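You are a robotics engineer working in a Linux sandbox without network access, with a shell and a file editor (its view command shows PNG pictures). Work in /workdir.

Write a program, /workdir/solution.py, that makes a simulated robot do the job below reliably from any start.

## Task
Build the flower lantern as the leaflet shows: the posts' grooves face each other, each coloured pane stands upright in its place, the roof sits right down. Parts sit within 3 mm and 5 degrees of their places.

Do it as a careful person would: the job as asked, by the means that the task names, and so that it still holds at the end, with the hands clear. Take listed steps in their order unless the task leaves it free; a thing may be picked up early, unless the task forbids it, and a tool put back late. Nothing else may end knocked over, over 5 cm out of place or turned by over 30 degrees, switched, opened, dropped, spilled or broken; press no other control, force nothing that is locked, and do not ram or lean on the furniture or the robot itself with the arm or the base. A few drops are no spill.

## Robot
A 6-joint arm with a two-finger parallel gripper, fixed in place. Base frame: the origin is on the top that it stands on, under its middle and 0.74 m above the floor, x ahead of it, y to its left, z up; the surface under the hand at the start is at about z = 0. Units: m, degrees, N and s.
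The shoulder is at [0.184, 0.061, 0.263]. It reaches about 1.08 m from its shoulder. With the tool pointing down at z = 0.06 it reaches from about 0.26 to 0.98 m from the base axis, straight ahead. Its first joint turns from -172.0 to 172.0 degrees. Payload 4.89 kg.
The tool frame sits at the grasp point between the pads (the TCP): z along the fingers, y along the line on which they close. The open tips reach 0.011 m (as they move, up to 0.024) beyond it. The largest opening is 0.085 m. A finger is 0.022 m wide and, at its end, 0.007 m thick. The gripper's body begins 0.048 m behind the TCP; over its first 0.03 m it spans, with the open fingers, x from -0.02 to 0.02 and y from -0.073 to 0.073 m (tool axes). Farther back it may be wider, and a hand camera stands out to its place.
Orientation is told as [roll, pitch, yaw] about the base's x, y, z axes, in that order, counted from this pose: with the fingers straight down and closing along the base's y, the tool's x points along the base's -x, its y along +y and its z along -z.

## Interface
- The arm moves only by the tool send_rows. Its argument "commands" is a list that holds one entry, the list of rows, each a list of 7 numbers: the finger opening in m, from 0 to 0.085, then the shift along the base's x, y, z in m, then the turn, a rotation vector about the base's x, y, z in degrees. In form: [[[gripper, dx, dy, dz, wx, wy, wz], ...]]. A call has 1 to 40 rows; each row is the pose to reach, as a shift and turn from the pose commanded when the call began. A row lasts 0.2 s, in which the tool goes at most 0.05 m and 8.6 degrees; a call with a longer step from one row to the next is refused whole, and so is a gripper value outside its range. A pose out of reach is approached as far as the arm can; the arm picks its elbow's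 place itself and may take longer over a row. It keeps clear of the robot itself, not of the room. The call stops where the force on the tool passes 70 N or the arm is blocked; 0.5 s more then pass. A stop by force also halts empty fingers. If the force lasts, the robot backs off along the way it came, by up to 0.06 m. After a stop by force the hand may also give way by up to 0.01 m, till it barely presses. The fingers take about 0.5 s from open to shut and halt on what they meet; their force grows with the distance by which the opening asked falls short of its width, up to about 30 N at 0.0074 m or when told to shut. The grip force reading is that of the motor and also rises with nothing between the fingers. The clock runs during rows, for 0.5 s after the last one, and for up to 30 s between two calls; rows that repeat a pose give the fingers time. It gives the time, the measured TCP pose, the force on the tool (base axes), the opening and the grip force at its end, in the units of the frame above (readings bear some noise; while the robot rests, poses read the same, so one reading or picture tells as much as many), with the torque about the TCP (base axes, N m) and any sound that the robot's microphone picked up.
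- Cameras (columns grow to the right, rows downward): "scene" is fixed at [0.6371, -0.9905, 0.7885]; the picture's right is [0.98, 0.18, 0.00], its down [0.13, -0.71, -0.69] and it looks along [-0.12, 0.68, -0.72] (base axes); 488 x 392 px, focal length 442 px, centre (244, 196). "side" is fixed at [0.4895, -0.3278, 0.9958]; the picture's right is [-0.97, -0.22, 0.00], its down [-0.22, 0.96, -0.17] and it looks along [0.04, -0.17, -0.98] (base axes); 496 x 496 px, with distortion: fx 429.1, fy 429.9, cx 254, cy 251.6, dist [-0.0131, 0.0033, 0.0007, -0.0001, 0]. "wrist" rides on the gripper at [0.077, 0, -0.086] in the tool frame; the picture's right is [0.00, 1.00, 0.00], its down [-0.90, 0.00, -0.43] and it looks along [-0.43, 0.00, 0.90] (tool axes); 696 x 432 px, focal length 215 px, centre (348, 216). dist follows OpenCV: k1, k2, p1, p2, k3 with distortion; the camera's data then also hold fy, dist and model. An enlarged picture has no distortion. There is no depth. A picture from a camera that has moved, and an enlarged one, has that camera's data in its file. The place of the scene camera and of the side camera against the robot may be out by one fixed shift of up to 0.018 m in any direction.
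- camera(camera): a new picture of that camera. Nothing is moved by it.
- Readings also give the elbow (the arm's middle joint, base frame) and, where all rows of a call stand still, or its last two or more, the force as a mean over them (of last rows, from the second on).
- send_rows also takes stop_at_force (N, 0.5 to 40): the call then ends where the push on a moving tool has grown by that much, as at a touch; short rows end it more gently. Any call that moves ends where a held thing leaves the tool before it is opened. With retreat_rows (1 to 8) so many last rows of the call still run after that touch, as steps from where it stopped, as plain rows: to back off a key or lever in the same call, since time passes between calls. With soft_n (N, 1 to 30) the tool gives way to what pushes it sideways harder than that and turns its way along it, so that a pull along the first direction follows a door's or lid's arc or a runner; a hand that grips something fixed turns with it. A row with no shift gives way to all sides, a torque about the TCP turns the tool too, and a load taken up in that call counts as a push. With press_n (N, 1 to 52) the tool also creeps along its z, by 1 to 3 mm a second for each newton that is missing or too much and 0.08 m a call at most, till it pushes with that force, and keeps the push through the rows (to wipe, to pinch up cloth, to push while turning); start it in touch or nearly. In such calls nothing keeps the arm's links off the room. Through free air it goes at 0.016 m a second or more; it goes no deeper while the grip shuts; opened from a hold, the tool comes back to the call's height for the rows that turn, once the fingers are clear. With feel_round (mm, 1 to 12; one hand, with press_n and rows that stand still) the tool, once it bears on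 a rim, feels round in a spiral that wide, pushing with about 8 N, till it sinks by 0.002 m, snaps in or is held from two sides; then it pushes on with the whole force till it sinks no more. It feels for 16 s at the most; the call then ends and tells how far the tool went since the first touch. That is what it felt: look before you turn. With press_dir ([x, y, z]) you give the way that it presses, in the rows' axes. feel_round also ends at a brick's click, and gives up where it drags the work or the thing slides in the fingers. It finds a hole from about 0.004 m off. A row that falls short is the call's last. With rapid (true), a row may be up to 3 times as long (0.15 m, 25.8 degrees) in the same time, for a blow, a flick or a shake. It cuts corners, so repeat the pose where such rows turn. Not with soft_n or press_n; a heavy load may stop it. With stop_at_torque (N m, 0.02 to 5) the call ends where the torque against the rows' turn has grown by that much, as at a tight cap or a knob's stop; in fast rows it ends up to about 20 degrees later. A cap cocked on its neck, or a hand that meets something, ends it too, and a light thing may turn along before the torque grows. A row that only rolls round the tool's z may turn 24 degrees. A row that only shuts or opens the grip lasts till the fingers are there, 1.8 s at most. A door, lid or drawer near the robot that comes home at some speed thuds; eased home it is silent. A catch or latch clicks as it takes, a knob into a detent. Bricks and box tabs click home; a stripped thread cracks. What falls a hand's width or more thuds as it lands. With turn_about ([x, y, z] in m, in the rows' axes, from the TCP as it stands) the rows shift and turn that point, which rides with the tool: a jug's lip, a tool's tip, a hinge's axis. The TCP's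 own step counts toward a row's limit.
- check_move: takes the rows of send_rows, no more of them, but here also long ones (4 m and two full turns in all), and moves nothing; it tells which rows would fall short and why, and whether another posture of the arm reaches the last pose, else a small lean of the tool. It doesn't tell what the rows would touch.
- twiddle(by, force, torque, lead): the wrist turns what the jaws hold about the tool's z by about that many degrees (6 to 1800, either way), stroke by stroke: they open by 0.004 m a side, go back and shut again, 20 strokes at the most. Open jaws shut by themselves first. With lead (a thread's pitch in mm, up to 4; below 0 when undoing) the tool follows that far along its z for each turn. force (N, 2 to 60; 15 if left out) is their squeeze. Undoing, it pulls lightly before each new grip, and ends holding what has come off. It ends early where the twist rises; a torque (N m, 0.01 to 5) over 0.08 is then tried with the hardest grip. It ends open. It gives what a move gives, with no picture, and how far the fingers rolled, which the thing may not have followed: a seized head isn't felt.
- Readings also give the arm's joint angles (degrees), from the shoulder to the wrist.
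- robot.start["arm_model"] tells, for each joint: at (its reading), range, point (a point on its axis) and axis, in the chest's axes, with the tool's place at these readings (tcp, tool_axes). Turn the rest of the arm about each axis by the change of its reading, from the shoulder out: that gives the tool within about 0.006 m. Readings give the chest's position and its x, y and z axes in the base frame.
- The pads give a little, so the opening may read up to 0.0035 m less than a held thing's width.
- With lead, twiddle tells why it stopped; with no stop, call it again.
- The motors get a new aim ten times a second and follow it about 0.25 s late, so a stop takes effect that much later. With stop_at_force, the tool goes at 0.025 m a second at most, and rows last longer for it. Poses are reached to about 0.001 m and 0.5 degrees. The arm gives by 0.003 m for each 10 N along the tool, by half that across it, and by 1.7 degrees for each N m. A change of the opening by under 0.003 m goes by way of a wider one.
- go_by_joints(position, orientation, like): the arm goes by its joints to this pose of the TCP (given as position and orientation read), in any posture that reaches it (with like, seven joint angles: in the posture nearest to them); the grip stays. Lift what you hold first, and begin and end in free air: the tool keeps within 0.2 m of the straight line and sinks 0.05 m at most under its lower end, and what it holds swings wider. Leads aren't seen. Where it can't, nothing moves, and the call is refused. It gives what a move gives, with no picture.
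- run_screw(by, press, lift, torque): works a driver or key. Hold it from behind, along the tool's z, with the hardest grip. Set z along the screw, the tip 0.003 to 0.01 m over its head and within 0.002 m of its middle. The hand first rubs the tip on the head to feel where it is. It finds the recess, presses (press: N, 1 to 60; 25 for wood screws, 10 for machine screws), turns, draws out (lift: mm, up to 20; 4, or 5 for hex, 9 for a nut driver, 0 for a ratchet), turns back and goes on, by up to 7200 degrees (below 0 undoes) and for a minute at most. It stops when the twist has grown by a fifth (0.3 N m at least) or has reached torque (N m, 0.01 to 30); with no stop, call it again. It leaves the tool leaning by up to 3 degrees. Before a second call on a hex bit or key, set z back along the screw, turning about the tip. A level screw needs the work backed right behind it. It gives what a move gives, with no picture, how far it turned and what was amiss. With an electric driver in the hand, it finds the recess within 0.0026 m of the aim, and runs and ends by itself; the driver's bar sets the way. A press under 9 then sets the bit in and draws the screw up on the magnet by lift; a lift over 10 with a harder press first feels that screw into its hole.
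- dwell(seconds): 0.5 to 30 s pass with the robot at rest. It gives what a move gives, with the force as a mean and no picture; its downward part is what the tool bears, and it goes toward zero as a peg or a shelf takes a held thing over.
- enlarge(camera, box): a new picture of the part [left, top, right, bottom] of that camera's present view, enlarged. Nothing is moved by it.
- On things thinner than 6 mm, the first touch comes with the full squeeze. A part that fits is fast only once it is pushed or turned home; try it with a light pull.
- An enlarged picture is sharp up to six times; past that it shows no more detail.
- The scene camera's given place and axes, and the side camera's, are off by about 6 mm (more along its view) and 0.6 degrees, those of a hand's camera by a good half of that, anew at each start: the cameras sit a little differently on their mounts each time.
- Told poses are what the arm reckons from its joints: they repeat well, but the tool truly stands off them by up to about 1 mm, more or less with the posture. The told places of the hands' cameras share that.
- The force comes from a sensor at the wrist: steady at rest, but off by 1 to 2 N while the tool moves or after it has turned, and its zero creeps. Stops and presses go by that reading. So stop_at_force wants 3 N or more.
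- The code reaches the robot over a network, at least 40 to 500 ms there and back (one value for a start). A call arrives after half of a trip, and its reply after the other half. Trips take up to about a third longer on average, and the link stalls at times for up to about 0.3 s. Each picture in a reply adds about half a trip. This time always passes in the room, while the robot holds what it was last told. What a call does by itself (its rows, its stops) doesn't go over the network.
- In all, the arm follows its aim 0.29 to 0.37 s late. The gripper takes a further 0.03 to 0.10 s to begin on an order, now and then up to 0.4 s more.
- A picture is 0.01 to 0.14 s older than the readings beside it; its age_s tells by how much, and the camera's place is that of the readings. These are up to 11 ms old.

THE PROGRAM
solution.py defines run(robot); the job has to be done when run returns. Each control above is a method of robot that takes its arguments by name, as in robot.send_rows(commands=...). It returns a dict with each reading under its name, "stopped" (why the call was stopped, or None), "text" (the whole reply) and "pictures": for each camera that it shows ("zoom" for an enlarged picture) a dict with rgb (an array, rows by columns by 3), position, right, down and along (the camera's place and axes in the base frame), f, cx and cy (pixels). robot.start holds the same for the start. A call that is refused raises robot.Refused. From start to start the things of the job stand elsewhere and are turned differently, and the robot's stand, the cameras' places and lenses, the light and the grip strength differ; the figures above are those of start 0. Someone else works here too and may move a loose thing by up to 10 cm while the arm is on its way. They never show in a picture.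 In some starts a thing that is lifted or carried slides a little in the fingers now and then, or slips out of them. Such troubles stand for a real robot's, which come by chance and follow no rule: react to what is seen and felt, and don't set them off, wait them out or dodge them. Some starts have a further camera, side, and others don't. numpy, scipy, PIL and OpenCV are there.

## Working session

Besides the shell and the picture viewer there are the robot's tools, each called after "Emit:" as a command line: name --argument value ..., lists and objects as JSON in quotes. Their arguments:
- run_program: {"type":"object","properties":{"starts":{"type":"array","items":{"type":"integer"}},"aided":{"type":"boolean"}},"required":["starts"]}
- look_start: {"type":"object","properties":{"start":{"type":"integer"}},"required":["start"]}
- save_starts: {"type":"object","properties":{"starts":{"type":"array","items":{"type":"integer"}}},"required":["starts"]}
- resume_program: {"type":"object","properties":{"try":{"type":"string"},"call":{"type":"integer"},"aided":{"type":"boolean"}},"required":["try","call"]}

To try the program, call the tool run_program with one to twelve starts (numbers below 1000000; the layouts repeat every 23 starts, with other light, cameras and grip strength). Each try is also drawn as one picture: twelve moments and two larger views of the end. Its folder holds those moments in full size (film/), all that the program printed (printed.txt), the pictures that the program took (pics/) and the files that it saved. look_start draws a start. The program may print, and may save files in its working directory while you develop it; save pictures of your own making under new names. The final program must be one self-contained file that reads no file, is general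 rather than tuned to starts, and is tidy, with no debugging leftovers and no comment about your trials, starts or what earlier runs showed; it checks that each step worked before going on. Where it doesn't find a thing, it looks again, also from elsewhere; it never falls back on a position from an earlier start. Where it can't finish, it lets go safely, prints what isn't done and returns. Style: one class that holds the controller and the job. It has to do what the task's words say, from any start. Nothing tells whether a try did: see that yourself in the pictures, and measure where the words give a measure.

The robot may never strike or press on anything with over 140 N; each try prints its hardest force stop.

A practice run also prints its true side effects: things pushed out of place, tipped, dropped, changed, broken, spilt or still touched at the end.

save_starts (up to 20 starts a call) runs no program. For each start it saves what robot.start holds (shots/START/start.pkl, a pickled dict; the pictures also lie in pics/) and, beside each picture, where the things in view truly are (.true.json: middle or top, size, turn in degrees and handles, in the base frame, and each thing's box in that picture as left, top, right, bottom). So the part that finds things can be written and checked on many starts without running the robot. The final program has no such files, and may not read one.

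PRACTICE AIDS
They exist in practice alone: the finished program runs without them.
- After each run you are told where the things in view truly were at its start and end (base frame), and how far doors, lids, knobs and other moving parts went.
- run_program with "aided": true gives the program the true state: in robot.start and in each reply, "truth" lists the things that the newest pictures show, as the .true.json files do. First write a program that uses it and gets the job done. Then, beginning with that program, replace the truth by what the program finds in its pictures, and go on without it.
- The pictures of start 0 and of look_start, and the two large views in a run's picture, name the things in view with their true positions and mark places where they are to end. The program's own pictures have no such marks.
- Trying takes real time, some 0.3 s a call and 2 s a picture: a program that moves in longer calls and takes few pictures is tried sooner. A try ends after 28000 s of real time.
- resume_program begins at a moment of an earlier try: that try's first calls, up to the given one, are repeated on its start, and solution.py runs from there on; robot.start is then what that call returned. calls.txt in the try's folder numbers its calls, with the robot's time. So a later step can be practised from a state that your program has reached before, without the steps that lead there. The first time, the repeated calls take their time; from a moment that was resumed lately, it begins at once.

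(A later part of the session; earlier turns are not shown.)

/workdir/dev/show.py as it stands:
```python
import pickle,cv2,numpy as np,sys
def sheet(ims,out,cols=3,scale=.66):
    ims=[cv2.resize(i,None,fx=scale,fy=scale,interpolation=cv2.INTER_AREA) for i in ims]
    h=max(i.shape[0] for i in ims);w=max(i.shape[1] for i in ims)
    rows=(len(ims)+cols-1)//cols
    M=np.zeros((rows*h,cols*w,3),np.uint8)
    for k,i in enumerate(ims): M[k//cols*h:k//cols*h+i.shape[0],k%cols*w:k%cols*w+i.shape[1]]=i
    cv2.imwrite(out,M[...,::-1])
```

View /tmp/a.png

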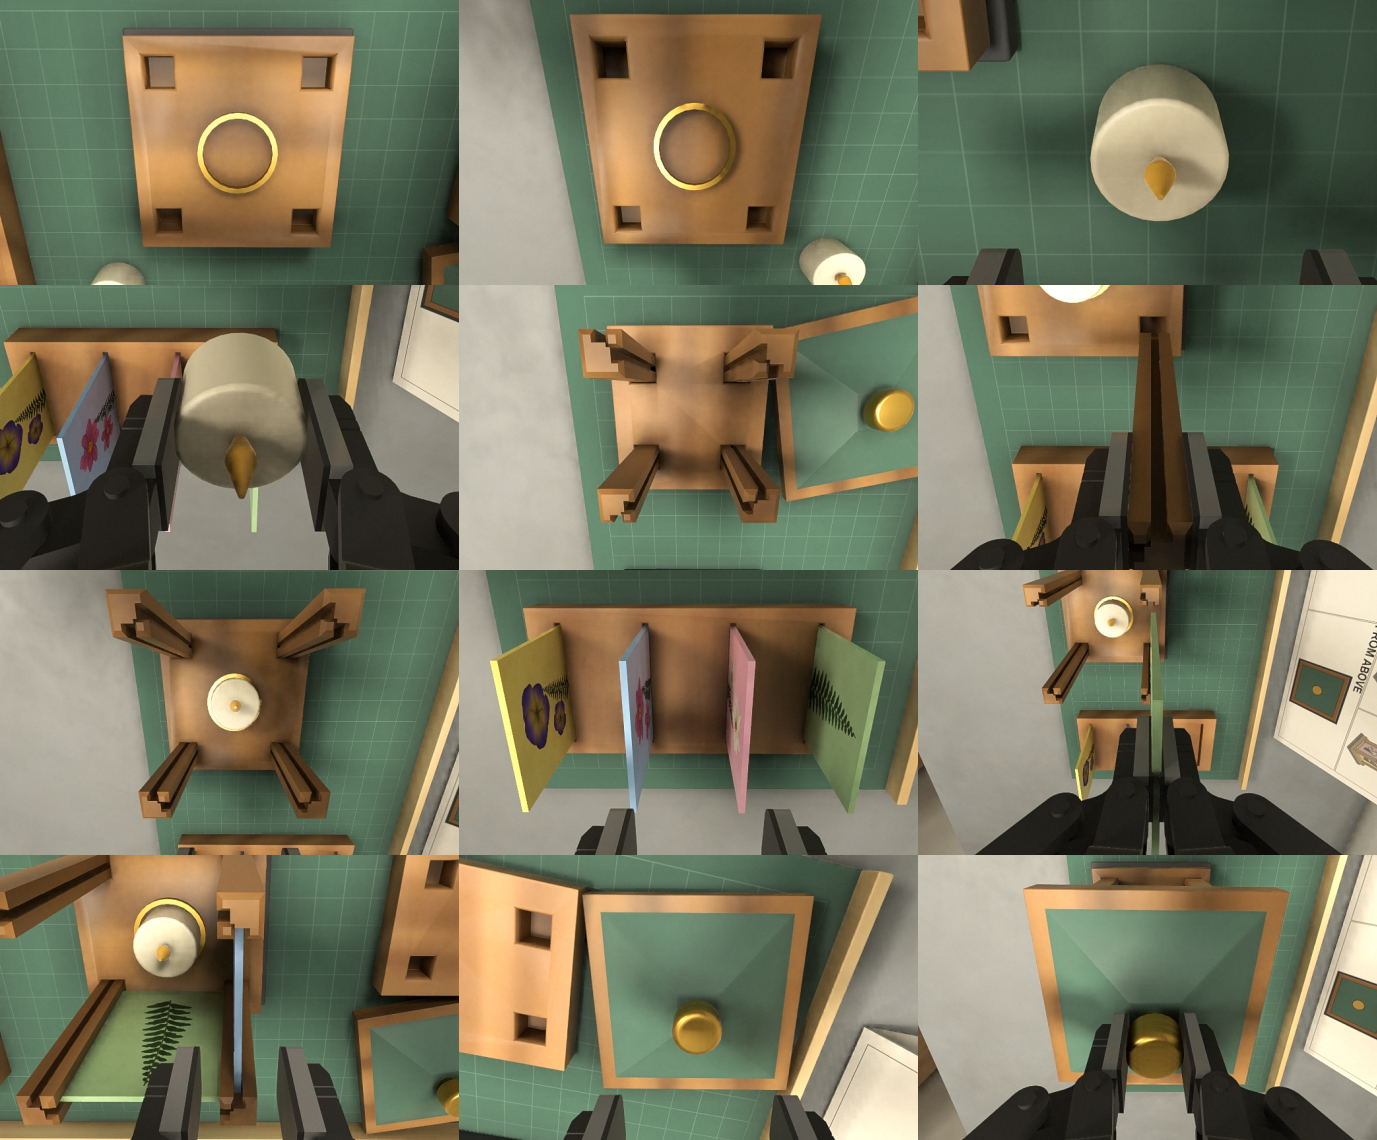

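View /tmp/b.png

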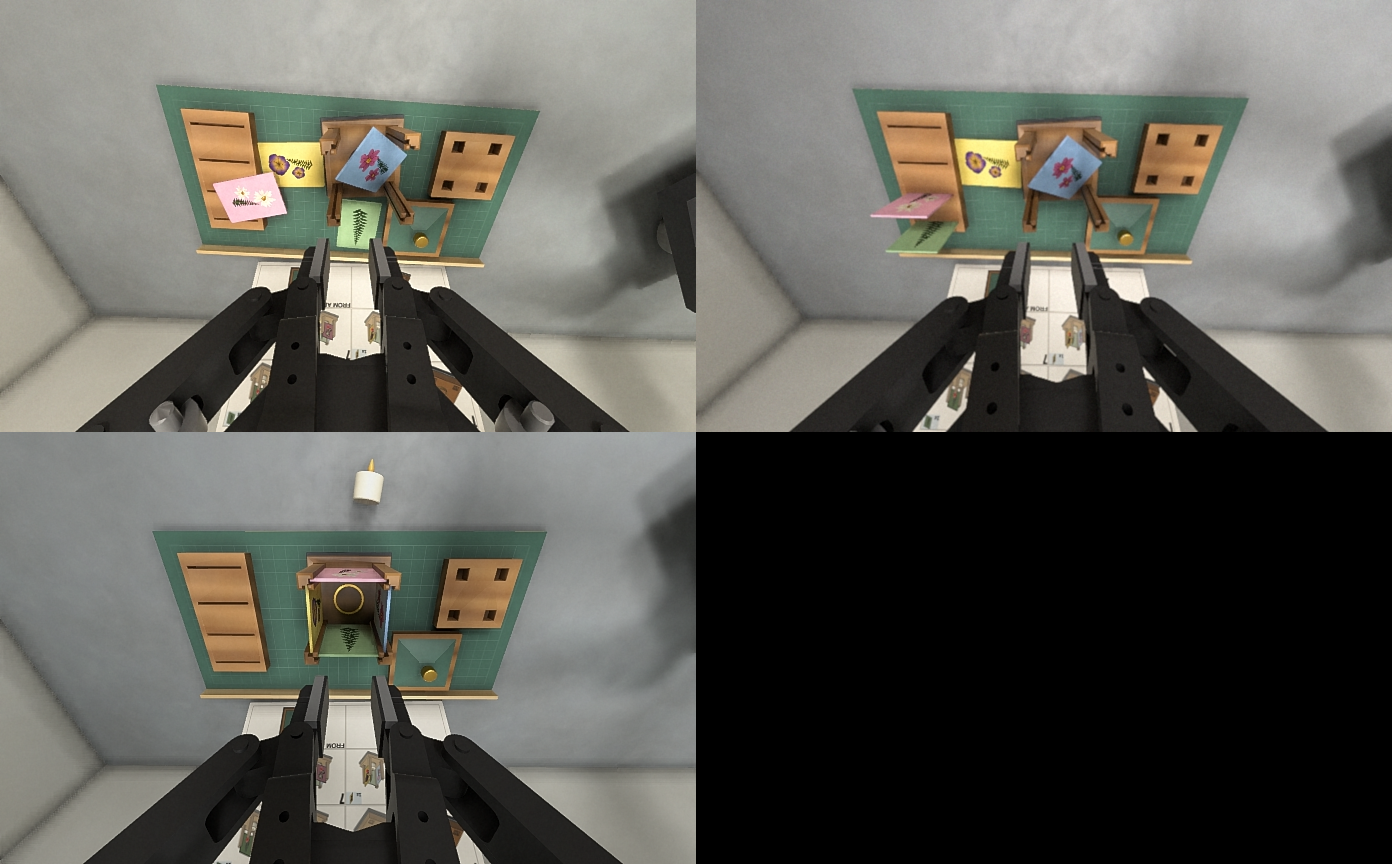

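```bash
cd /workdir && df -h . | tail -1; du -sh runs/007_start101 runs/007_start101/*; ls runs/007_start101/pics | head -8; cat runs/007_start101/pics/$(ls runs/007_start101/pics | grep zoom | grep -v true | grep json | head -1); python -c "
import pickle,numpy as np,glob
np.set_printoptions(precision=4,suppress=True,linewidth=200)
for s in (0,6,15,29):
    S=pickle.load(open(f'shots/{s}/start.pkl','rb'))
    print(s,S['position'],S['orientation'],{k:np.round(v['position'],2).tolist()+[v['f']] for k,v in S['pictures'].items()}, [k for k in S['pictures']['scene']])
print(S['arm_model'])
for f in sorted(glob.glob('runs/007_*/log.pkl')):
    L=pickle.load(open(f,'rb'))
    out=[]
    for e in L:
        if e[0] in('postheld','paneheld','candleheld','roofheld') and e[3]>.001:
            k=e[0][:-4]
            c=[t for t in e[5] if k in t['name']]
            if not c: continue
            t=min(c,key=lambda t:np.linalg.norm(np.array(t['centre'])-e[1]+[0,0,.03]))
            d=e[2].T@(np.array(t['centre'])-e[1])*1e3
            out.append('%s(%d,%d,%d|%s)'%(k[:2],*np.round(d),t['tilt']))
    print(f[14:17],' '.join(out))
"
```

```text
/dev/vda        252G  2.2G   79G   3% /
47M	runs/007_start101
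000_scene.json
000_scene.png
000_side.json
000_side.png
000_wrist.json
000_wrist.png
003_wrist.json
003_wrist.png
{"position": [0.4578, -0.5318, 0.286], "right": [-0.7086, 0.7056, 0.0007], "down": [0.637, 0.6394, 0.4305], "along": [0.3034, 0.3055, -0.9025], "f": 607.6, "cx": 350.8, "cy": 375.5, "age_s": 0.036}0 [0.386, -0.3606, 0.2993] [-0.1, -0.1, 0.0] {'scene': [0.64, -0.99, 0.79, 442.4], 'wrist': [0.31, -0.36, 0.39, 215.2], 'side': [0.49, -0.33, 1.0, 429.1]} ['position', 'right', 'down', 'along', 'f', 'cx', 'cy', 'age_s', 'rgb']
6 [0.2757, -0.3849, 0.3211] [-0.1, 0.0, 0.0] {'scene': [0.56, -1.13, 0.69, 501.6], 'wrist': [0.2, -0.38, 0.41, 215.2], 'side': [0.29, -0.57, 0.96, 530.5]} ['position', 'right', 'down', 'along', 'f', 'cx', 'cy', 'age_s', 'rgb']
15 [0.1135, -0.5556, 0.3287] [0.0, 0.0, 0.0] {'scene': [0.51, -1.09, 0.83, 475.4], 'wrist': [0.04, -0.56, 0.41, 215.2], 'side': [0.23, -0.83, 1.31, 663.3]} ['position', 'right', 'down', 'along', 'f', 'cx', 'cy', 'age_s', 'rgb']
29 [0.4472, 0.0539, 0.2871] [0.0, 0.0, 0.0] {'scene': [-0.08, -0.4, 0.87, 430.0], 'wrist': [0.37, 0.05, 0.37, 215.2], 'side': [0.35, -0.75, 1.39, 663.3]} ['position', 'right', 'down', 'along', 'f', 'cx', 'cy', 'age_s', 'rgb']
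{'at': [-12.14, -13.03, 0.0, 125.19, 112.14, 89.99, -12.12], 'range': [[-170.0, 170.0], [-95.0, 112.0], [0.0, 0.0], [2.0, 164.0], [-66.0, 273.0], [-170.0, 170.0], [-175.0, 175.0]], 'point': [[0.06, 0.0, 0.0], [0.089, 0.1349, 0.0], [0.089, 0.1349, 0.0], [-0.0322, 0.027, 0.4141], [0.3227, -0.0494, 0.2663], [0.3494, 0.0748, 0.2663], [0.4472, 0.0538, 0.1663]], 'axis': [[0.0, 0.0, 1.0], [0.2103, 0.9776, 0.0], [0.0, 0.0, 0.0], [0.2103, 0.9776, 0.0], [-0.2103, -0.9776, 0.0], [-0.9776, 0.2103, 0.0002], [-0.0002, 0.0003, -1.0]], 'slides': [False, False, False, False, False, False, False], 'tcp': [0.4471, 0.0538, 0.0242], 'tool_axes': [[-1.0, 0.0004, 0.0002], [0.0004, 1.0, 0.0003], [-0.0002, 0.0003, -1.0]]}
101 ca(0,0,9|0) po(0,0,53|0) po(0,0,53|0) po(0,0,53|0) po(-2,0,52|0) pa(-1,1,43|0) pa(0,0,43|0) pa(-1,-1,43|0) pa(-1,0,43|0) ro(0,0,30|0)
102 ca(1,0,9|0) po(1,0,52|0) po(-1,-1,54|0) po(-1,-1,57|0) po(0,-1,54|0) pa(-9,0,43|1) pa(-7,0,43|0) pa(-11,0,44|0) pa(0,0,44|0) ro(1,0,31|0)
103 ca(-1,0,10|0) po(0,0,53|0) po(0,0,53|0) po(-1,0,52|0) po(0,0,53|0)
104 po(-1,0,52|0) po(0,1,52|1) po(-1,0,54|0) po(-1,0,53|1) pa(-1,0,44|0) pa(0,0,44|1) pa(0,0,44|0) pa(0,0,43|1) ro(-2,0,31|0)
105 ca(0,1,4|19) po(0,0,52|0) po(1,0,53|0) po(0,0,53|0) po(0,0,53|0) pa(0,0,44|0) pa(0,0,44|0) pa(0,0,43|0) pa(0,0,43|0) ro(-1,0,31|0)
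106 po(-1,0,53|0) po(0,0,52|0) po(-2,0,54|0) po(0,0,52|0) pa(-1,1,44|0) pa(-1,-1,44|0) pa(0,0,44|0) pa(-1,0,43|0) ro(0,0,31|0)
108 po(1,0,52|0) po(0,0,53|0) po(0,-1,53|0) po(0,0,52|0) pa(0,0,43|0) pa(0,0,43|0) pa(1,1,44|0) pa(0,0,43|0) ro(0,0,31|0)
109 ca(0,0,10|0) po(0,0,52|0) po(0,0,54|0) po(-1,0,53|0) po(0,0,53|0) pa(0,0,43|0) pa(0,0,44|0) pa(0,1,43|0) ro(0,0,31|0)
110 ca(0,0,3|18) po(0,0,53|0) po(0,0,53|0) po(0,-1,53|0) po(0,0,53|0) pa(0,0,44|0) pa(0,0,43|0) pa(0,0,43|0) pa(0,0,44|0) ro(0,0,31|0)
111 ca(0,0,15|0) po(1,1,52|0) po(0,0,52|0) po(1,0,52|0) po(0,0,53|0) pa(-4,0,43|0) pa(-7,0,44|1)
112 po(0,0,53|0) po(1,1,53|0) po(-1,1,54|0) po(0,0,53|0) pa(-1,0,50|1) pa(-1,0,43|0) pa(0,0,46|0) ro(-1,1,32|0)
113 ca(0,0,10|0) po(-1,0,53|0) po(-1,-1,53|0) po(-1,-1,52|0) po(-1,-1,53|0) pa(0,0,44|0) pa(-1,0,44|0) pa(-1,0,43|0) pa(-1,0,44|0) ro(0,0,31|0)
```

```bash
cd /workdir && python -c "
import sys;sys.path.insert(0,'dev')
from show import *
L=pickle.load(open('runs/005_start0/log.pkl','rb'))
print([(i,e[0]) for i,e in enumerate(L)])
M=pickle.load(open('runs/006_start0/log.pkl','rb'))
print([(i,e[0]) for i,e in enumerate(M)])
ims=[e[4]['rgb'] for e in L if e[0] in('post','sock','roof')]
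sheet(ims[:4],'/tmp/a.png',2,1)
import glob
P=[]
for f in glob.glob('shots/*/start.pkl'):
    S=pickle.load(open(f,'rb')); p=S['pictures']['scene']; P.append([*p['position'],p['f'],'dist' in p])
P=np.array(P);print(P.min(0),P.max(0))
"
```

```text
[(0, 'over'), (1, 'base'), (2, 'basefull'), (3, 'sock'), (4, 'sock'), (5, 'base'), (6, 'base'), (7, 'posts'), (8, 'post'), (9, 'panes'), (10, 'panesback'), (11, 'roof'), (12, 'fing'), (13, 'fingz'), (14, 'fing'), (15, 'fingz'), (16, 'fing'), (17, 'fingz'), (18, 'fing'), (19, 'fingz'), (20, 'fing'), (21, 'fingz')]
[(0, 'candle'), (1, 'candle'), (2, 'candle'), (3, 'candleheld'), (4, 'candleover'), (5, 'candlein'), (6, 'postabove'), (7, 'postgrip'), (8, 'postheld'), (9, 'postover'), (10, 'postin'), (11, 'postabove'), (12, 'postgrip'), (13, 'postheld'), (14, 'postover'), (15, 'postin'), (16, 'postabove'), (17, 'postgrip'), (18, 'postheld'), (19, 'postover'), (20, 'postin'), (21, 'postabove'), (22, 'postgrip'), (23, 'postheld'), (24, 'postover'), (25, 'postin'), (26, 'posts4'), (27, 'posts4'), (28, 'paneabove'), (29, 'panegrip'), (30, 'paneheld'), (31, 'paneover'), (32, 'scene'), (33, 'panein'), (34, 'paneabove'), (35, 'panegrip'), (36, 'paneheld'), (37, 'paneover'), (38, 'panein'), (39, 'paneabove'), (40, 'panegrip'), (41, 'paneheld'), (42, 'paneover'), (43, 'panein'), (44, 'paneabove'), (45, 'panegrip'), (46, 'paneheld'), (47, 'paneover'), (48, 'panein'), (49, 'panes4'), (50, 'roofabove'), (51, 'knob'), (52, 'roofheld'), (53, 'roofheldfull'), (54, 'scene'), (55, 'roofon')]
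[ -0.5444  -1.1715   0.6005 430.       0.    ] [ 1.0716e+00 -2.2170e-01  1.0570e+00  5.3850e+02  0.0000e+00]
```

View /tmp/a.png

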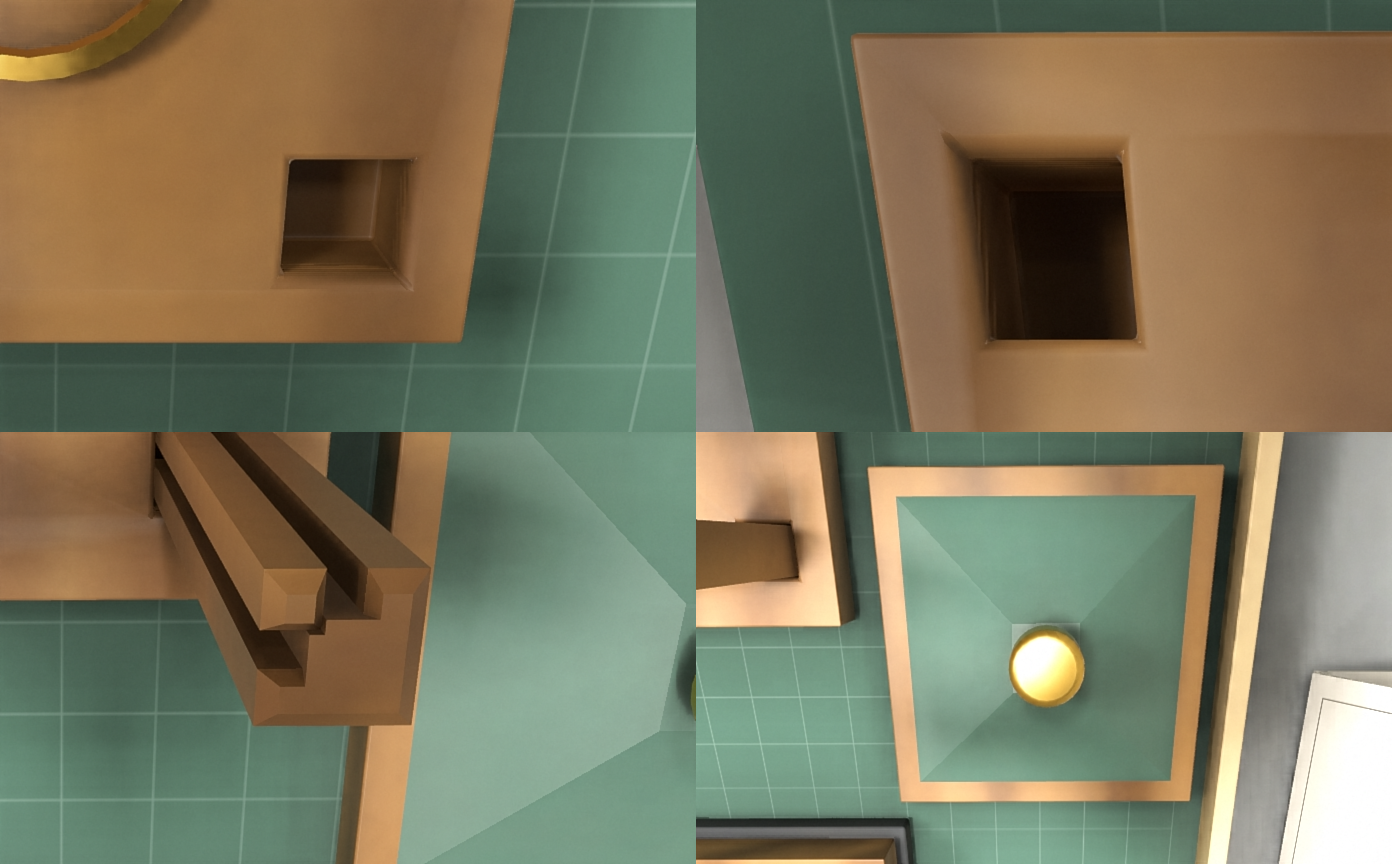

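```bash
mkdir -p /workdir/src && cd /workdir
cat > src/10_geom.py <<'E'
"""Builds the flower lantern: candle, four posts, four panes and the roof, in the leaflet's order.

Every thing has a small solid model whose edges are fitted to the hand camera's pictures. Grips are
chosen by testing a model of the hand against those solids. Poses are 4 x 4 matrices in the robot's
base frame; lengths are in metres, except in the drawings of the shapes, which are in millimetres.
"""
import itertools
from types import SimpleNamespace as Record

import cv2
import numpy as np
from scipy.spatial import ConvexHull
from scipy.spatial.transform import Rotation

MM = 0.001
X, Y, Z = np.eye(3)
inverse, norm = np.linalg.inv, np.linalg.norm


# ---------------------------------------------------------------- poses

def pose_of(position=(0, 0, 0), rotation=np.eye(3)):
    position, rotation = np.asarray(position, float), np.asarray(rotation, float)
    pose = np.zeros(np.broadcast_shapes(position.shape[:-1], rotation.shape[:-2]) + (4, 4))
    pose[..., :3, :3], pose[..., :3, 3], pose[..., 3, 3] = rotation, position, 1
    return pose


def shift(x=0.0, y=0.0, z=0.0):
    return pose_of((x, y, z))


def turn(vector):
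    """The turn about a vector by as many degrees as it is long."""
    return pose_of(rotation=Rotation.from_rotvec(vector, degrees=True).as_matrix())


def turn_between(first, second):
    return Rotation.from_matrix(second[..., :3, :3] @ first[:3, :3].T).as_rotvec(degrees=True)


def carried(pose, points):
    return points @ np.swapaxes(pose[..., :3, :3], -1, -2) + pose[..., None, :3, 3]


def unit(vectors):
    return vectors / np.maximum(norm(vectors, axis=-1, keepdims=True), 1e-12)


def doubt(x, y, z, roll, pitch, yaw):
    """Standard deviations of a pose, from millimetres and degrees."""
    return np.r_[np.multiply((x, y, z), MM), np.radians((roll, pitch, yaw))]


DOWN = turn(180 * Y)


# ---------------------------------------------------------------- shapes

def block(xs, ys, zs):
    return np.array(list(itertools.product(xs, ys, zs)), float)


def tower(*levels):
    """Corners of a square solid, from (half width, height) pairs."""
    return np.vstack([block((-half, half), (-half, half), (z,)) for half, z in levels])


def drum(*levels, sides=32):
    """Corners of a round solid, from (radius, height) pairs."""
    angles = np.arange(sides) * 2 * np.pi / sides
    return np.vstack([np.c_[r * np.cos(angles), r * np.sin(angles), np.full(sides, z)] for r, z in levels])


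def loop(corners):
    """A closed line on a face that looks up."""
    return [(a, b, Z) for a, b in zip(corners, np.roll(corners, 1, axis=0))]


def shape_of(solids, marks=(), plain=(), boxes=None):
    """A model from convex solids, lines drawn on them and further solids whose edges hardly show.

    The first solid bears the thing's colour. For collisions each solid counts as its bounding box."""
    lines, walls = [], []
    for index, corners in enumerate([*solids, *plain]):
        hull = ConvexHull(corners)
        walls.append(np.unique(hull.equations.round(5), axis=0) * [1, 1, 1, MM])
        if index >= len(solids):
            continue
        for face, others in enumerate(hull.neighbors):
            for other in others[others > face]:
                left, right = hull.equations[[face, other], :3]
                if left @ right < 0.9999:
                    a, b = corners[np.intersect1d(hull.simplices[face], hull.simplices[other])]
                    lines.append((a, b, left, right, left @ right < 0.8, index == 0))
    lines += [(np.array(a, float), np.array(b, float), up, up, True, False) for a, b, up in marks]
    rows = []
    for a, b, left, right, sharp, main in lines:
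        count = round(np.sqrt(3 * norm(b - a)) if sharp else norm(b - a) / 3 + 0.3)
        rows += [[*(a + (b - a) * (k + 0.5) / count), *unit(b - a), *left, *right, sharp, main]
                 for k in range(count)]
    rows = np.array(rows).reshape(-1, 14)
    main = rows[:, 13] > 0
    inward = [*solids, *plain][0].mean(0) - rows[main, :3]
    bounds = np.array([[s.min(0), s.max(0)] for s in boxes or [*solids, *plain]]) * MM
    return Record(points=rows[:, :3] * MM, along=rows[:, 3:6], left=rows[:, 6:9], right=rows[:, 9:12],
                  sharp=rows[:, 12] > 0, main=main, skin=(rows[main, :3] + np.clip(inward, -4, 4)) * MM,
                  lines=np.array([line[:2] for line in lines]) * MM, walls=walls,
                  solids=[s * MM for s in [*solids, *plain]],
                  middles=bounds.mean(1), halves=(bounds[:, 1] - bounds[:, 0]) / 2)

E
cat > src/20_shapes.py <<'E'

def post_shape():
    """Grooves lie in the +x and +y faces; they widen at the chamfered top."""
    marks = []
    for face, across in ((X, Y), (Y, X)):
        for side in (-1, 1):
            lip = [8 * face + side * half * across + z * Z for half, z in ((2, -67.5), (2, 62), (3.2, 65.5))]
            marks += [(lip[0], lip[1], face), (lip[1], lip[2], face)]
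    return shape_of([tower((8, -67.5), (8, 65.5), (6, 67.5))], marks)


def finger_reach(opening):
    """How far the fingertips stand beyond the TCP; they swing forward as they shut."""
    return np.sqrt(0.05715 ** 2 - (opening / 2 - 0.005) ** 2) - 0.0325


def hand_boxes(opening):
    """Middles and half sizes of boxes that enclose the hand, in the tool frame. The pads come first."""
    h, t = opening / 2 / MM, finger_reach(opening) / MM
    boxes = []
    for half, inner, outer, back, front in ((11, h, h + 7.5, t - 38, t), (8, h + 7, h + 14, t - 45, t - 7),
                                            (14, h - 2, h + 33, t - 62, t - 42)):
        boxes += [((-half, inner, back), (half, outer, front)), ((-half, -outer, back), (half, -inner, front))]
    wide = 64 + 0.29 * h
    boxes += [((-20, -wide, -75 - 0.55 * h), (20, wide, -46)), ((-30, -44, -108), (30, 44, -72)),
              ((-40, -40, -190), (40, 40, -103)), ((-57, -18, -125), (-30, 18, -85)),
              ((38, -16, -132), (75, 16, -103)), ((64, -17, -122), (101, 17, -84))]
    boxes = np.array(boxes) * MM
    return boxes.mean(1), (boxes[:, 1] - boxes[:, 0]) / 2


# The board's frame: x from the posts' stand to the panes' rack, y toward the rail and the leaflet.
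BOARD = shape_of([block((-300, 300), (-150, 150), (0, 9))])
FITTINGS = shape_of([block((155, 255), (-125, 90), (9, 33)), block((-255, -155), (-110, -5), (9, 33)),
                     block((-300, 300), (138, 150), (9, 33))])
BASE = shape_of([tower((60.9, -24), (60.9, -1.4), (59.8, 0))],
                loop(drum((19.8, 5), sides=24)) + loop(drum((22.9, 5), sides=24)), [tower((66, -34), (66, -24))])
CANDLE = shape_of([drum((17.5, -15), (18.6, -14.6), (19, -13.5), (19, 13.5), (18.6, 14.6), (17.5, 15))],
                  plain=[drum((2, 15), (4, 22), (1, 32), sides=8)])
POST = post_shape()
PANE = shape_of([block((-39, 39), (-1.5, 1.5), (-54.5, 54.5))])
ROOF = shape_of([tower((61, -14), (61, 0)), drum((12.5, 26), (12.5, 41), (10, 44))],
                loop(tower((53, 0))[[0, 1, 3, 2]]), [tower((53, 0), (12, 26))])

E
cat > src/30_vision.py <<'E'

# ---------------------------------------------------------------- fitting models to pictures

def view_of(picture, mount, screens=()):
    """A picture with its camera. The mount corrects the camera's told pose; screens hide what is behind them."""
    axes = Rotation.from_matrix(np.c_[picture["right"], picture["down"], picture["along"]]).as_matrix()
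    return Record(rgb=cv2.GaussianBlur(np.asarray(picture["rgb"], np.float32), (0, 0), 0.7),
                  told=pose_of(picture["position"], axes), mount=mount, f=picture["f"],
                  centre=np.array([picture["cx"], picture["cy"]]) - 0.5, screens=list(screens))


def eye_of(view):
    return view.told @ view.mount.pose


def project(view, points):
    eye = eye_of(view)
    local = (points - eye[:3, 3]) @ eye[:3, :3]
    return local[..., :2] / np.maximum(local[..., 2:], 0.005) * view.f + view.centre


def in_picture(view, pixels, margin=3):
    return ((pixels > margin) & (pixels < np.array(view.rgb.shape[1::-1]) - 1 - margin)).all(-1)


def pixels_at(image, pixels):
    flat = pixels.reshape(len(pixels), -1, 2).astype(np.float32)
    values = cv2.remap(image, flat, None, cv2.INTER_LINEAR, borderMode=cv2.BORDER_REPLICATE)
    return values.reshape(pixels.shape[:-1] + image.shape[2:])


def in_sight(view, points, things):
    """Which points are in the picture with none of the things in front of them."""
    free = in_picture(view, project(view, points))
    for thing in [*things, *view.screens]:
        back = inverse(thing.pose)
        eye = (back @ eye_of(view))[:3, 3]
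        rays = carried(back, points[free]) - eye
        clear = np.ones(len(rays), bool)
        for walls in thing.shape.walls:
            slope = rays @ walls[:, :3].T + 1e-12
            cut = -(walls[:, :3] @ eye + walls[:, 3] + 0.4 * MM) / slope
            enter = np.where(slope < 0, cut, 0).max(1, initial=0)
            clear &= (enter <= 0) | (enter > np.where(slope > 0, cut, 1).min(1, initial=1))
        free[free] = clear
    return free


def outline(view, thing, things):
    """Points on those edges of a thing that show in a view, and the edges' directions."""
    shape = thing.shape
    sight = unit((inverse(thing.pose) @ eye_of(view))[:3, 3] - shape.points)
    facing = np.sort([(sight * shape.left).sum(1), (sight * shape.right).sum(1)], axis=0)
    shows = (facing[0] <= 0) & (facing[1] > 0) | shape.sharp & (facing[0] > 0.12)
    points, along = carried(thing.pose, shape.points[shows]), shape.along[shows] @ thing.pose[:3, :3].T
    free = in_sight(view, points, things)
    return points[free], along[free]


def edges_near(view, pixels, across, reach, keep=6):
    """Offsets and strengths of the strongest edges that cross short lines through the pixels."""
    steps = np.arange(-np.ceil(reach.max()) - 2, np.ceil(reach.max()) + 3)
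    sideways = np.array([-1.5, 0, 1.5])[:, None] * (across[:, ::-1] * [1, -1])[:, None, None]
    strips = pixels_at(view.rgb, (pixels[:, None] + steps[:, None] * across[:, None])[:, :, None] + sideways)
    profile = strips.mean(2)
    slope = norm(profile[:, 2:] - profile[:, :-2], axis=2) / 2
    skew = norm(strips[:, 2:-2, 2] - strips[:, 2:-2, 0], axis=2) / 3
    before, here, after = slope[:, :-2], slope[:, 1:-1], slope[:, 2:]
    offset = steps[2:-2] + 0.5 * (before - after) / np.minimum(before - 2 * here + after, -1e-6)
    peak = (here >= before) & (here > after) & (np.abs(steps[2:-2]) <= reach[:, None])
    contrast = np.where(peak, np.maximum(here - 1.5 * skew, 0), 0)
    best = np.argsort(-contrast, axis=1)[:, :keep]
    contrast = np.take_along_axis(contrast, best, 1)
    return np.take_along_axis(offset * peak, best, 1), contrast ** 2 / (contrast ** 2 + 3.0 ** 2)


def freedom(things, spread, pivot=None):
    """Things that a fit may move together about a pivot, with the doubt of their pose in its axes."""
    return Record(things=things, spread=spread, pivot=things[0].pose if pivot is None else pivot,
                  poses=[thing.pose for thing in things], move=np.eye(4))


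def edge_evidence(views, subjects, freedoms, things, span):
    """For each visible edge point: nearby image edges, and how its pixel moves with every freedom."""
    parts = []
    for view, (index, thing) in itertools.product(views, enumerate(subjects)):
        points, along = outline(view, thing, things)
        if len(points) == 0:
            continue
        eye, pixels = eye_of(view), project(view, points)
        across = unit(project(view, points + 1e-4 * along) - pixels)[:, ::-1] * [1, -1]
        scale = view.f / ((points - eye[:3, 3]) @ eye[:3, 2])
        pull = scale[:, None] * np.c_[across, -(across * (pixels - view.centre)).sum(1) / view.f] @ eye[:3, :3].T
        slopes = []
        for free in freedoms:
            sign, pivot = any(thing is other for other in free.things), free.move @ free.pivot
            if free.things[0] is view.mount:
                sign, pivot = -1, eye
            twist = np.cross(points - pivot[:3, 3], pull)
            slopes.append(sign * np.c_[pull @ pivot[:3, :3], twist @ pivot[:3, :3]] * free.spread)
        slopes, blur = np.hstack(slopes), np.hypot(0.7, 0.25 * MM * scale)
        reach = np.minimum(span * norm(slopes, axis=1) + 3 * blur, 80)
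        parts.append((slopes, blur, *edges_near(view, pixels, across, reach), np.full(len(points), index)))
    return [np.concatenate(column) for column in zip(*parts)]


def fit(views, subjects, freedoms, things, tries=40):
    """Moves the freedoms until the subjects' edges lie on edges of the pictures.

    Gives for each subject the share of its visible edge points that found one."""
    random, state = np.random.default_rng(0), np.zeros(6 * len(freedoms))
    for width, count in ((1.0, tries), (0.3, tries // 4 + 1), (0.05, 1)):
        evidence = edge_evidence(views, subjects, freedoms, things, 3 * width)
        if not evidence:
            return np.zeros(len(subjects))
        slopes, blur, offsets, strengths, owners = evidence
        steps = width * random.normal(size=(count, len(state))) * (np.arange(count) > 0)[:, None]
        for share in (0.5, 0.35, 0.25, 0.15, 0.1, 0.05, 0, 0, 0):
            loose = np.maximum(blur, share * width * norm(slopes, axis=1))
            misses = offsets - (steps @ slopes.T)[..., None]
            votes = strengths * np.exp(-0.5 * np.minimum((misses / loose[:, None]) ** 2, 50))
            trust = 1 / (votes.sum(2) + 0.15) / loose ** 2
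            stiffness = (slopes.T * (votes.sum(2) * trust)[:, None]) @ slopes + 3 * np.eye(len(state))
            force = ((votes * misses).sum(2) * trust) @ slopes - 3 * (state + steps)
            steps = steps + np.linalg.solve(stiffness, force[..., None])[..., 0]
        best = np.argmax(votes.max(2).sum(1) - 1.5 * ((state + steps) ** 2).sum(1))
        state = state + steps[best]
        for free, change in zip(freedoms, state.reshape(-1, 6)):
            change = change * free.spread
            free.move = free.pivot @ shift(*change[:3]) @ turn(np.degrees(change[3:])) @ inverse(free.pivot)
            for thing, pose in zip(free.things, free.poses):
                thing.pose = free.move @ pose
    found = np.bincount(owners, votes[best].max(1), len(subjects))
    return found / (np.bincount(owners, minlength=len(subjects)) + 5)

E
cat > build.py <<'E'
import glob,sys
src=''.join(open(f).read() for f in sorted(glob.glob('/workdir/src/*.py'))).rstrip()+'\n'
open('/workdir/dev/lantern.py','w').write(src)
if len(sys.argv)>1:
    extra=''.join('\n\n'+open(f'/workdir/dev/{a}.py').read() for a in sys.argv[1:] if a!='final')
    open('/workdir/solution.py','w').write(src+extra)
E
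cat >> dev/show.py <<'E'
np.set_printoptions(precision=4,suppress=True,linewidth=200)
import lantern as Ln
from lantern import *
def hand_screen(p,R,w):
    m,h=hand_boxes(max(w,0))
    walls=[np.c_[np.vstack([np.eye(3),-np.eye(3)]),np.r_[-a-b,a-b]-.0015] for a,b in zip(m[:8],h[:8])]
    return Record(pose=pose_of(p,R),shape=Record(walls=walls))
def logview(e,mount): 
    v=view_of(e[4],mount,[hand_screen(e[1],e[2],e[3])]); v.raw=e[4]['rgb']; v.tool=pose_of(e[1],e[2]); return v
def draw(v,subjects,things,k=1):
    im=cv2.resize(getattr(v,'raw',v.rgb.astype(np.uint8)),None,fx=k,fy=k,interpolation=cv2.INTER_CUBIC)
    for t in subjects:
        P,_=outline(v,t,things)
        for u in (project(v,P)+.5)*k-.5: cv2.circle(im,(int(round(u[0]*16)),int(round(u[1]*16))),14,(255,0,255),-1,cv2.LINE_AA,4)
    return im
def pstr(T): return '%s %s'%((T[:3,3]*1e3).round(1),Rotation.from_matrix(T[:3,:3]).as_euler('xyz',degrees=True).round(2))
E
python build.py; cat > /tmp/t1.py <<'E'
import sys,time;sys.path.insert(0,'dev')
from show import *
ims=[];out={}
for s in (101,102,103,104,105,106,108,109,110,111,112,113):
    L=pickle.load(open(f'runs/007_start{s}/log.pkl','rb'))
    tr={t['name']:t for t in L[1][5]}
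    mount=Record(pose=np.eye(4))
    B=shift(*tr['lantern work board']['centre'][:2])@turn(-45*Z)
    board=Record(shape=BOARD,pose=B);fits=Record(shape=FITTINGS,pose=B);base=Record(shape=BASE,pose=B@shift(0,-.055,.043))
    things=[board,fits,base]
    V=[logview(e,mount) for e in L if e[0]=='base']
    t=time.time()
    r=fit(V,[base],[freedom([mount],doubt(4,4,4,.5,.5,.5)),freedom([base],doubt(3,3,1,.2,.2,1))],things)
    print(s,r,pstr(mount.pose),pstr(inverse(B)@base.pose),round(time.time()-t,1))
    board.pose=fits.pose=base.pose@shift(0,.055,-.043)
    out[s]=(mount.pose,board.pose)
    if s==101:
        ims=[draw(logview(L[i],mount),things,things) for i in (2,13,23,33)]
pickle.dump(out,open('/tmp/cal.pkl','wb'))
sheet(ims,'/tmp/a.png',2,1)
E
python /tmp/t1.py
```

```text
101 [0.7706] [-1.7 -5.5  6.5] [ 0.32 -0.36 -0.23] [ -0.6 -54.5  43.5] [ 0.14 -0.04  0.07] 0.1
102 [0.7537] [-0.3  0.  -4.2] [ 0.25  0.1  -0.62] [ -0.3 -54.3  43.1] [ 0.14 -0.03  0.63] 0.1
103 [0.7689] [-0.4 -3.5 -0.4] [ 0.07  0.24 -0.46] [  0.2 -55.7  43.1] [ 0.12 -0.1   0.33] 0.1
104 [0.7911] [-2.4 -1.9  7.8] [0.06 0.29 0.13] [  0.2 -54.3  43.6] [ 0.07  0.2  -0.17] 0.1
105 [0.762] [ 1.4 -1.3 -0.7] [-0.21  0.09  0.31] [  0.6 -54.4  42.9] [ 0.12  0.03 -0.35] 0.1
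106 [0.7693] [ 2.5 -4.3  0.3] [-0.42  0.2   0.03] [ -0.6 -55.   43.1] [ 0.21  0.11 -0.58] 0.1
108 [0.5234] [0.9 0.7 6.6] [-0.16  0.09 -0.66] [ -1.8 -54.6  43.4] [ 0.31 -0.01  0.08] 0.1
109 [0.7677] [ 1.6 -2.7 -0. ] [0.25 0.05 0.06] [  0.3 -55.4  43.1] [ 0.18 -0.06 -0.09] 0.1
110 [0.7795] [-2.1 -2.9 -6.1] [-0.27 -0.14  0.08] [  0.3 -54.8  42.7] [ 0.11  0.   -0.1 ] 0.1
111 [0.7795] [-3.3 -1.8  2.2] [ 0.24 -0.26 -0.58] [  0.4 -54.4  43.2] [ 0.15 -0.01  0.45] 0.1
112 [0.7472] [ 1.8 -1.3  0.3] [-0.24 -0.13 -0.14] [  0.1 -54.6  43.1] [ 0.18 -0.07  0.13] 0.1
113 [0.7699] [-0.8 -4.6 -2. ] [0.04 0.2  0.2 ] [ -0.2 -54.9  43. ] [ 0.16 -0.01  0.21] 0.1
```

View /tmp/a.png

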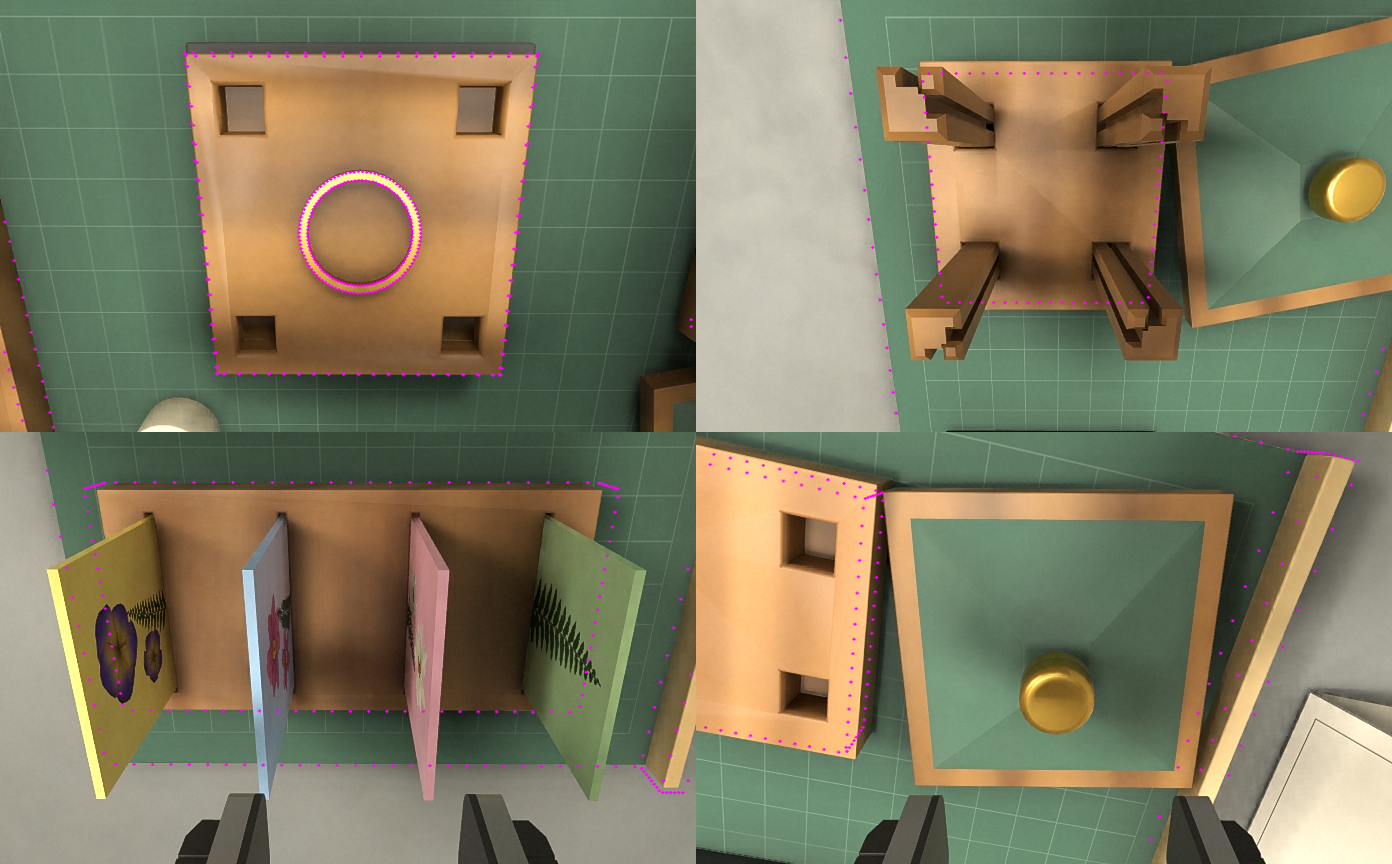

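```bash
cd /workdir && cat > dev/data.py <<'E'
from show import *
STARTS=(101,102,103,104,105,106,108,109,110,111,112,113)
POSTS=[(-235,-90,90),(-175,-90,0),(-235,-25,-90),(-175,-25,180)]
PANES=dict(yellow=-100,blue=-45,pink=10,green=65)
def load(s):
    L=pickle.load(open(f'/workdir/runs/007_start{s}/log.pkl','rb'))
    tr={t['name']:t for t in L[1][5]}
    mount=Record(pose=np.eye(4))
    B=shift(*tr['lantern work board']['centre'][:2])@turn(-45*Z)
    base=Record(shape=BASE,pose=B@shift(0,-.055,.043),name='base')
    V=[logview(e,mount) for e in L if e[0]=='base']
    for k in (1,.3): r=fit(V,[base],[freedom([mount],k*doubt(4,4,4,.5,.5,.5)),freedom([base],k*doubt(3,3,.5,.1,.1,.01))],[base])
    B=base.pose@shift(0,.055,-.043)
    W=Record(L=L,mount=mount,base=base,board=Record(shape=BOARD,pose=B),fits=Record(shape=FITTINGS,pose=B),r=r)
    W.posts=[Record(shape=POST,pose=B@shift(x*MM,y*MM,.0795)@turn(a*Z)) for x,y,a in POSTS]
    W.panes=[Record(shape=PANE,pose=B@shift(.205,y*MM,.0665),name=n) for n,y in PANES.items()]
    t=tr['lantern roof'];W.roof=Record(shape=ROOF,pose=shift(*t['centre'][:2],.023)@turn(t['yaw']*Z))
    t=tr['battery candle'];W.candle=Record(shape=CANDLE,pose=shift(*t['centre'][:2],t['foot_top_z'][0]+.015),tilt=t['tilt'])
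    W.things=[W.board,W.fits,base,*W.posts,*W.panes,W.roof,W.candle]
    W.views=lambda *tags:[logview(e,mount) for e in L if e[0] in tags]
    return W
E
cat > /tmp/t2.py <<'E'
import sys,time;sys.path.insert(0,'dev')
from data import *
def score(items,shape):
    tot=0;n=0
    for v,t,things in items:
        t.shape=shape
        P,A=outline(v,t,things)
        if len(P)==0: continue
        u=project(v,P);nn=unit(project(v,P+1e-4*A)-u)[:,::-1]*[1,-1]
        g=norm(pixels_at(v.rgb,(u+nn)[:,None])-pixels_at(v.rgb,(u-nn)[:,None]),axis=-1)
        tot+=np.sqrt(g).sum();n+=len(g)
    return tot/n
def tune(items,f,p,steps):
    p=np.array(p,float)
    for st,k in steps:
        for i in range(len(p)):
            c=np.arange(-k,k+1)*st
            sc=[score(items,f(p+np.eye(len(p))[i]*d)) for d in c]
            p[i]+=c[np.argmax(sc)]
        print(p.round(2),round(max(sc),3),flush=True)
    return p
if __name__=='__main__':
  Ws=[load(s) for s in (101,104,105,109)]
  print([w.r for w in Ws])
  items=[(v,w.fits,w.things) for w in Ws for v in w.views('posts','panes','overview')]
  items+=[(v,w.fits,[w.board,w.fits,w.roof]) for w in Ws for v in w.views('roofabove','over2')]
  items+=[(v,w.fits,w.things) for w in Ws for v in w.views('postin','postheld')[::3]]
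  tune(items,lambda p:shape_of([block((205-p[0],205+p[0]),(-17.5-p[1],-17.5+p[1]),(8,p[2]))]),[50,102.5,33],[(.8,6),(.3,4),(.15,3)])
  tune(items,lambda p:shape_of([block((-205-p[0],-205+p[0]),(-57.5-p[1],-57.5+p[1]),(8,p[2]))]),[52,54.5,35],[(.8,6),(.3,4),(.15,3)])
  tune(items,lambda p:shape_of([block((-300,300),(p[0],p[1]),(8,p[2]))]),[142,150,33],[(.8,4),(.3,4),(.15,3)])
  items=[(v,w.board,w.things) for w in Ws for v in w.views('posts','panes','overview','base','roofabove')]
  for w in Ws: w.fits.shape=FITTINGS
  tune(items,lambda p:shape_of([block((-p[0],p[0]),(-p[1],150),(0,p[2]))]),[300,150,9],[(.4,4),(.15,3)])
E
time python /tmp/t2.py
```

```text
[array([0.77]), array([0.7884]), array([0.759]), array([0.7672])]
[ 49.2 101.7  30.6] 6.943
[ 49.8 102.3  30.9] 7.724
[ 49.8  102.3   31.05] 7.732
[53.6 52.9 33.4] 6.17
[53.9 53.5 32.2] 6.799
[54.2  53.8  31.75] 7.106
[139.6 147.6  32.2] 8.261
[140.2 147.9  31.9] 8.573
[140.35 148.2   31.6 ] 8.691
[298.8 148.8   9. ] 6.72
[298.65 148.8    9.  ] 6.726
real	0m8.320s
user	0m9.189s
sys	0m0.280s
```

```bash
cd /workdir && python -c "
import sys;sys.path.insert(0,'dev')
from show import *
M=pickle.load(open('runs/006_start0/log.pkl','rb'))
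sheet([M[i][4]['rgb'] for i in (2,3,7,51,54,30)],'/tmp/a.png',2,1)
"
```

```text
(no output)
```

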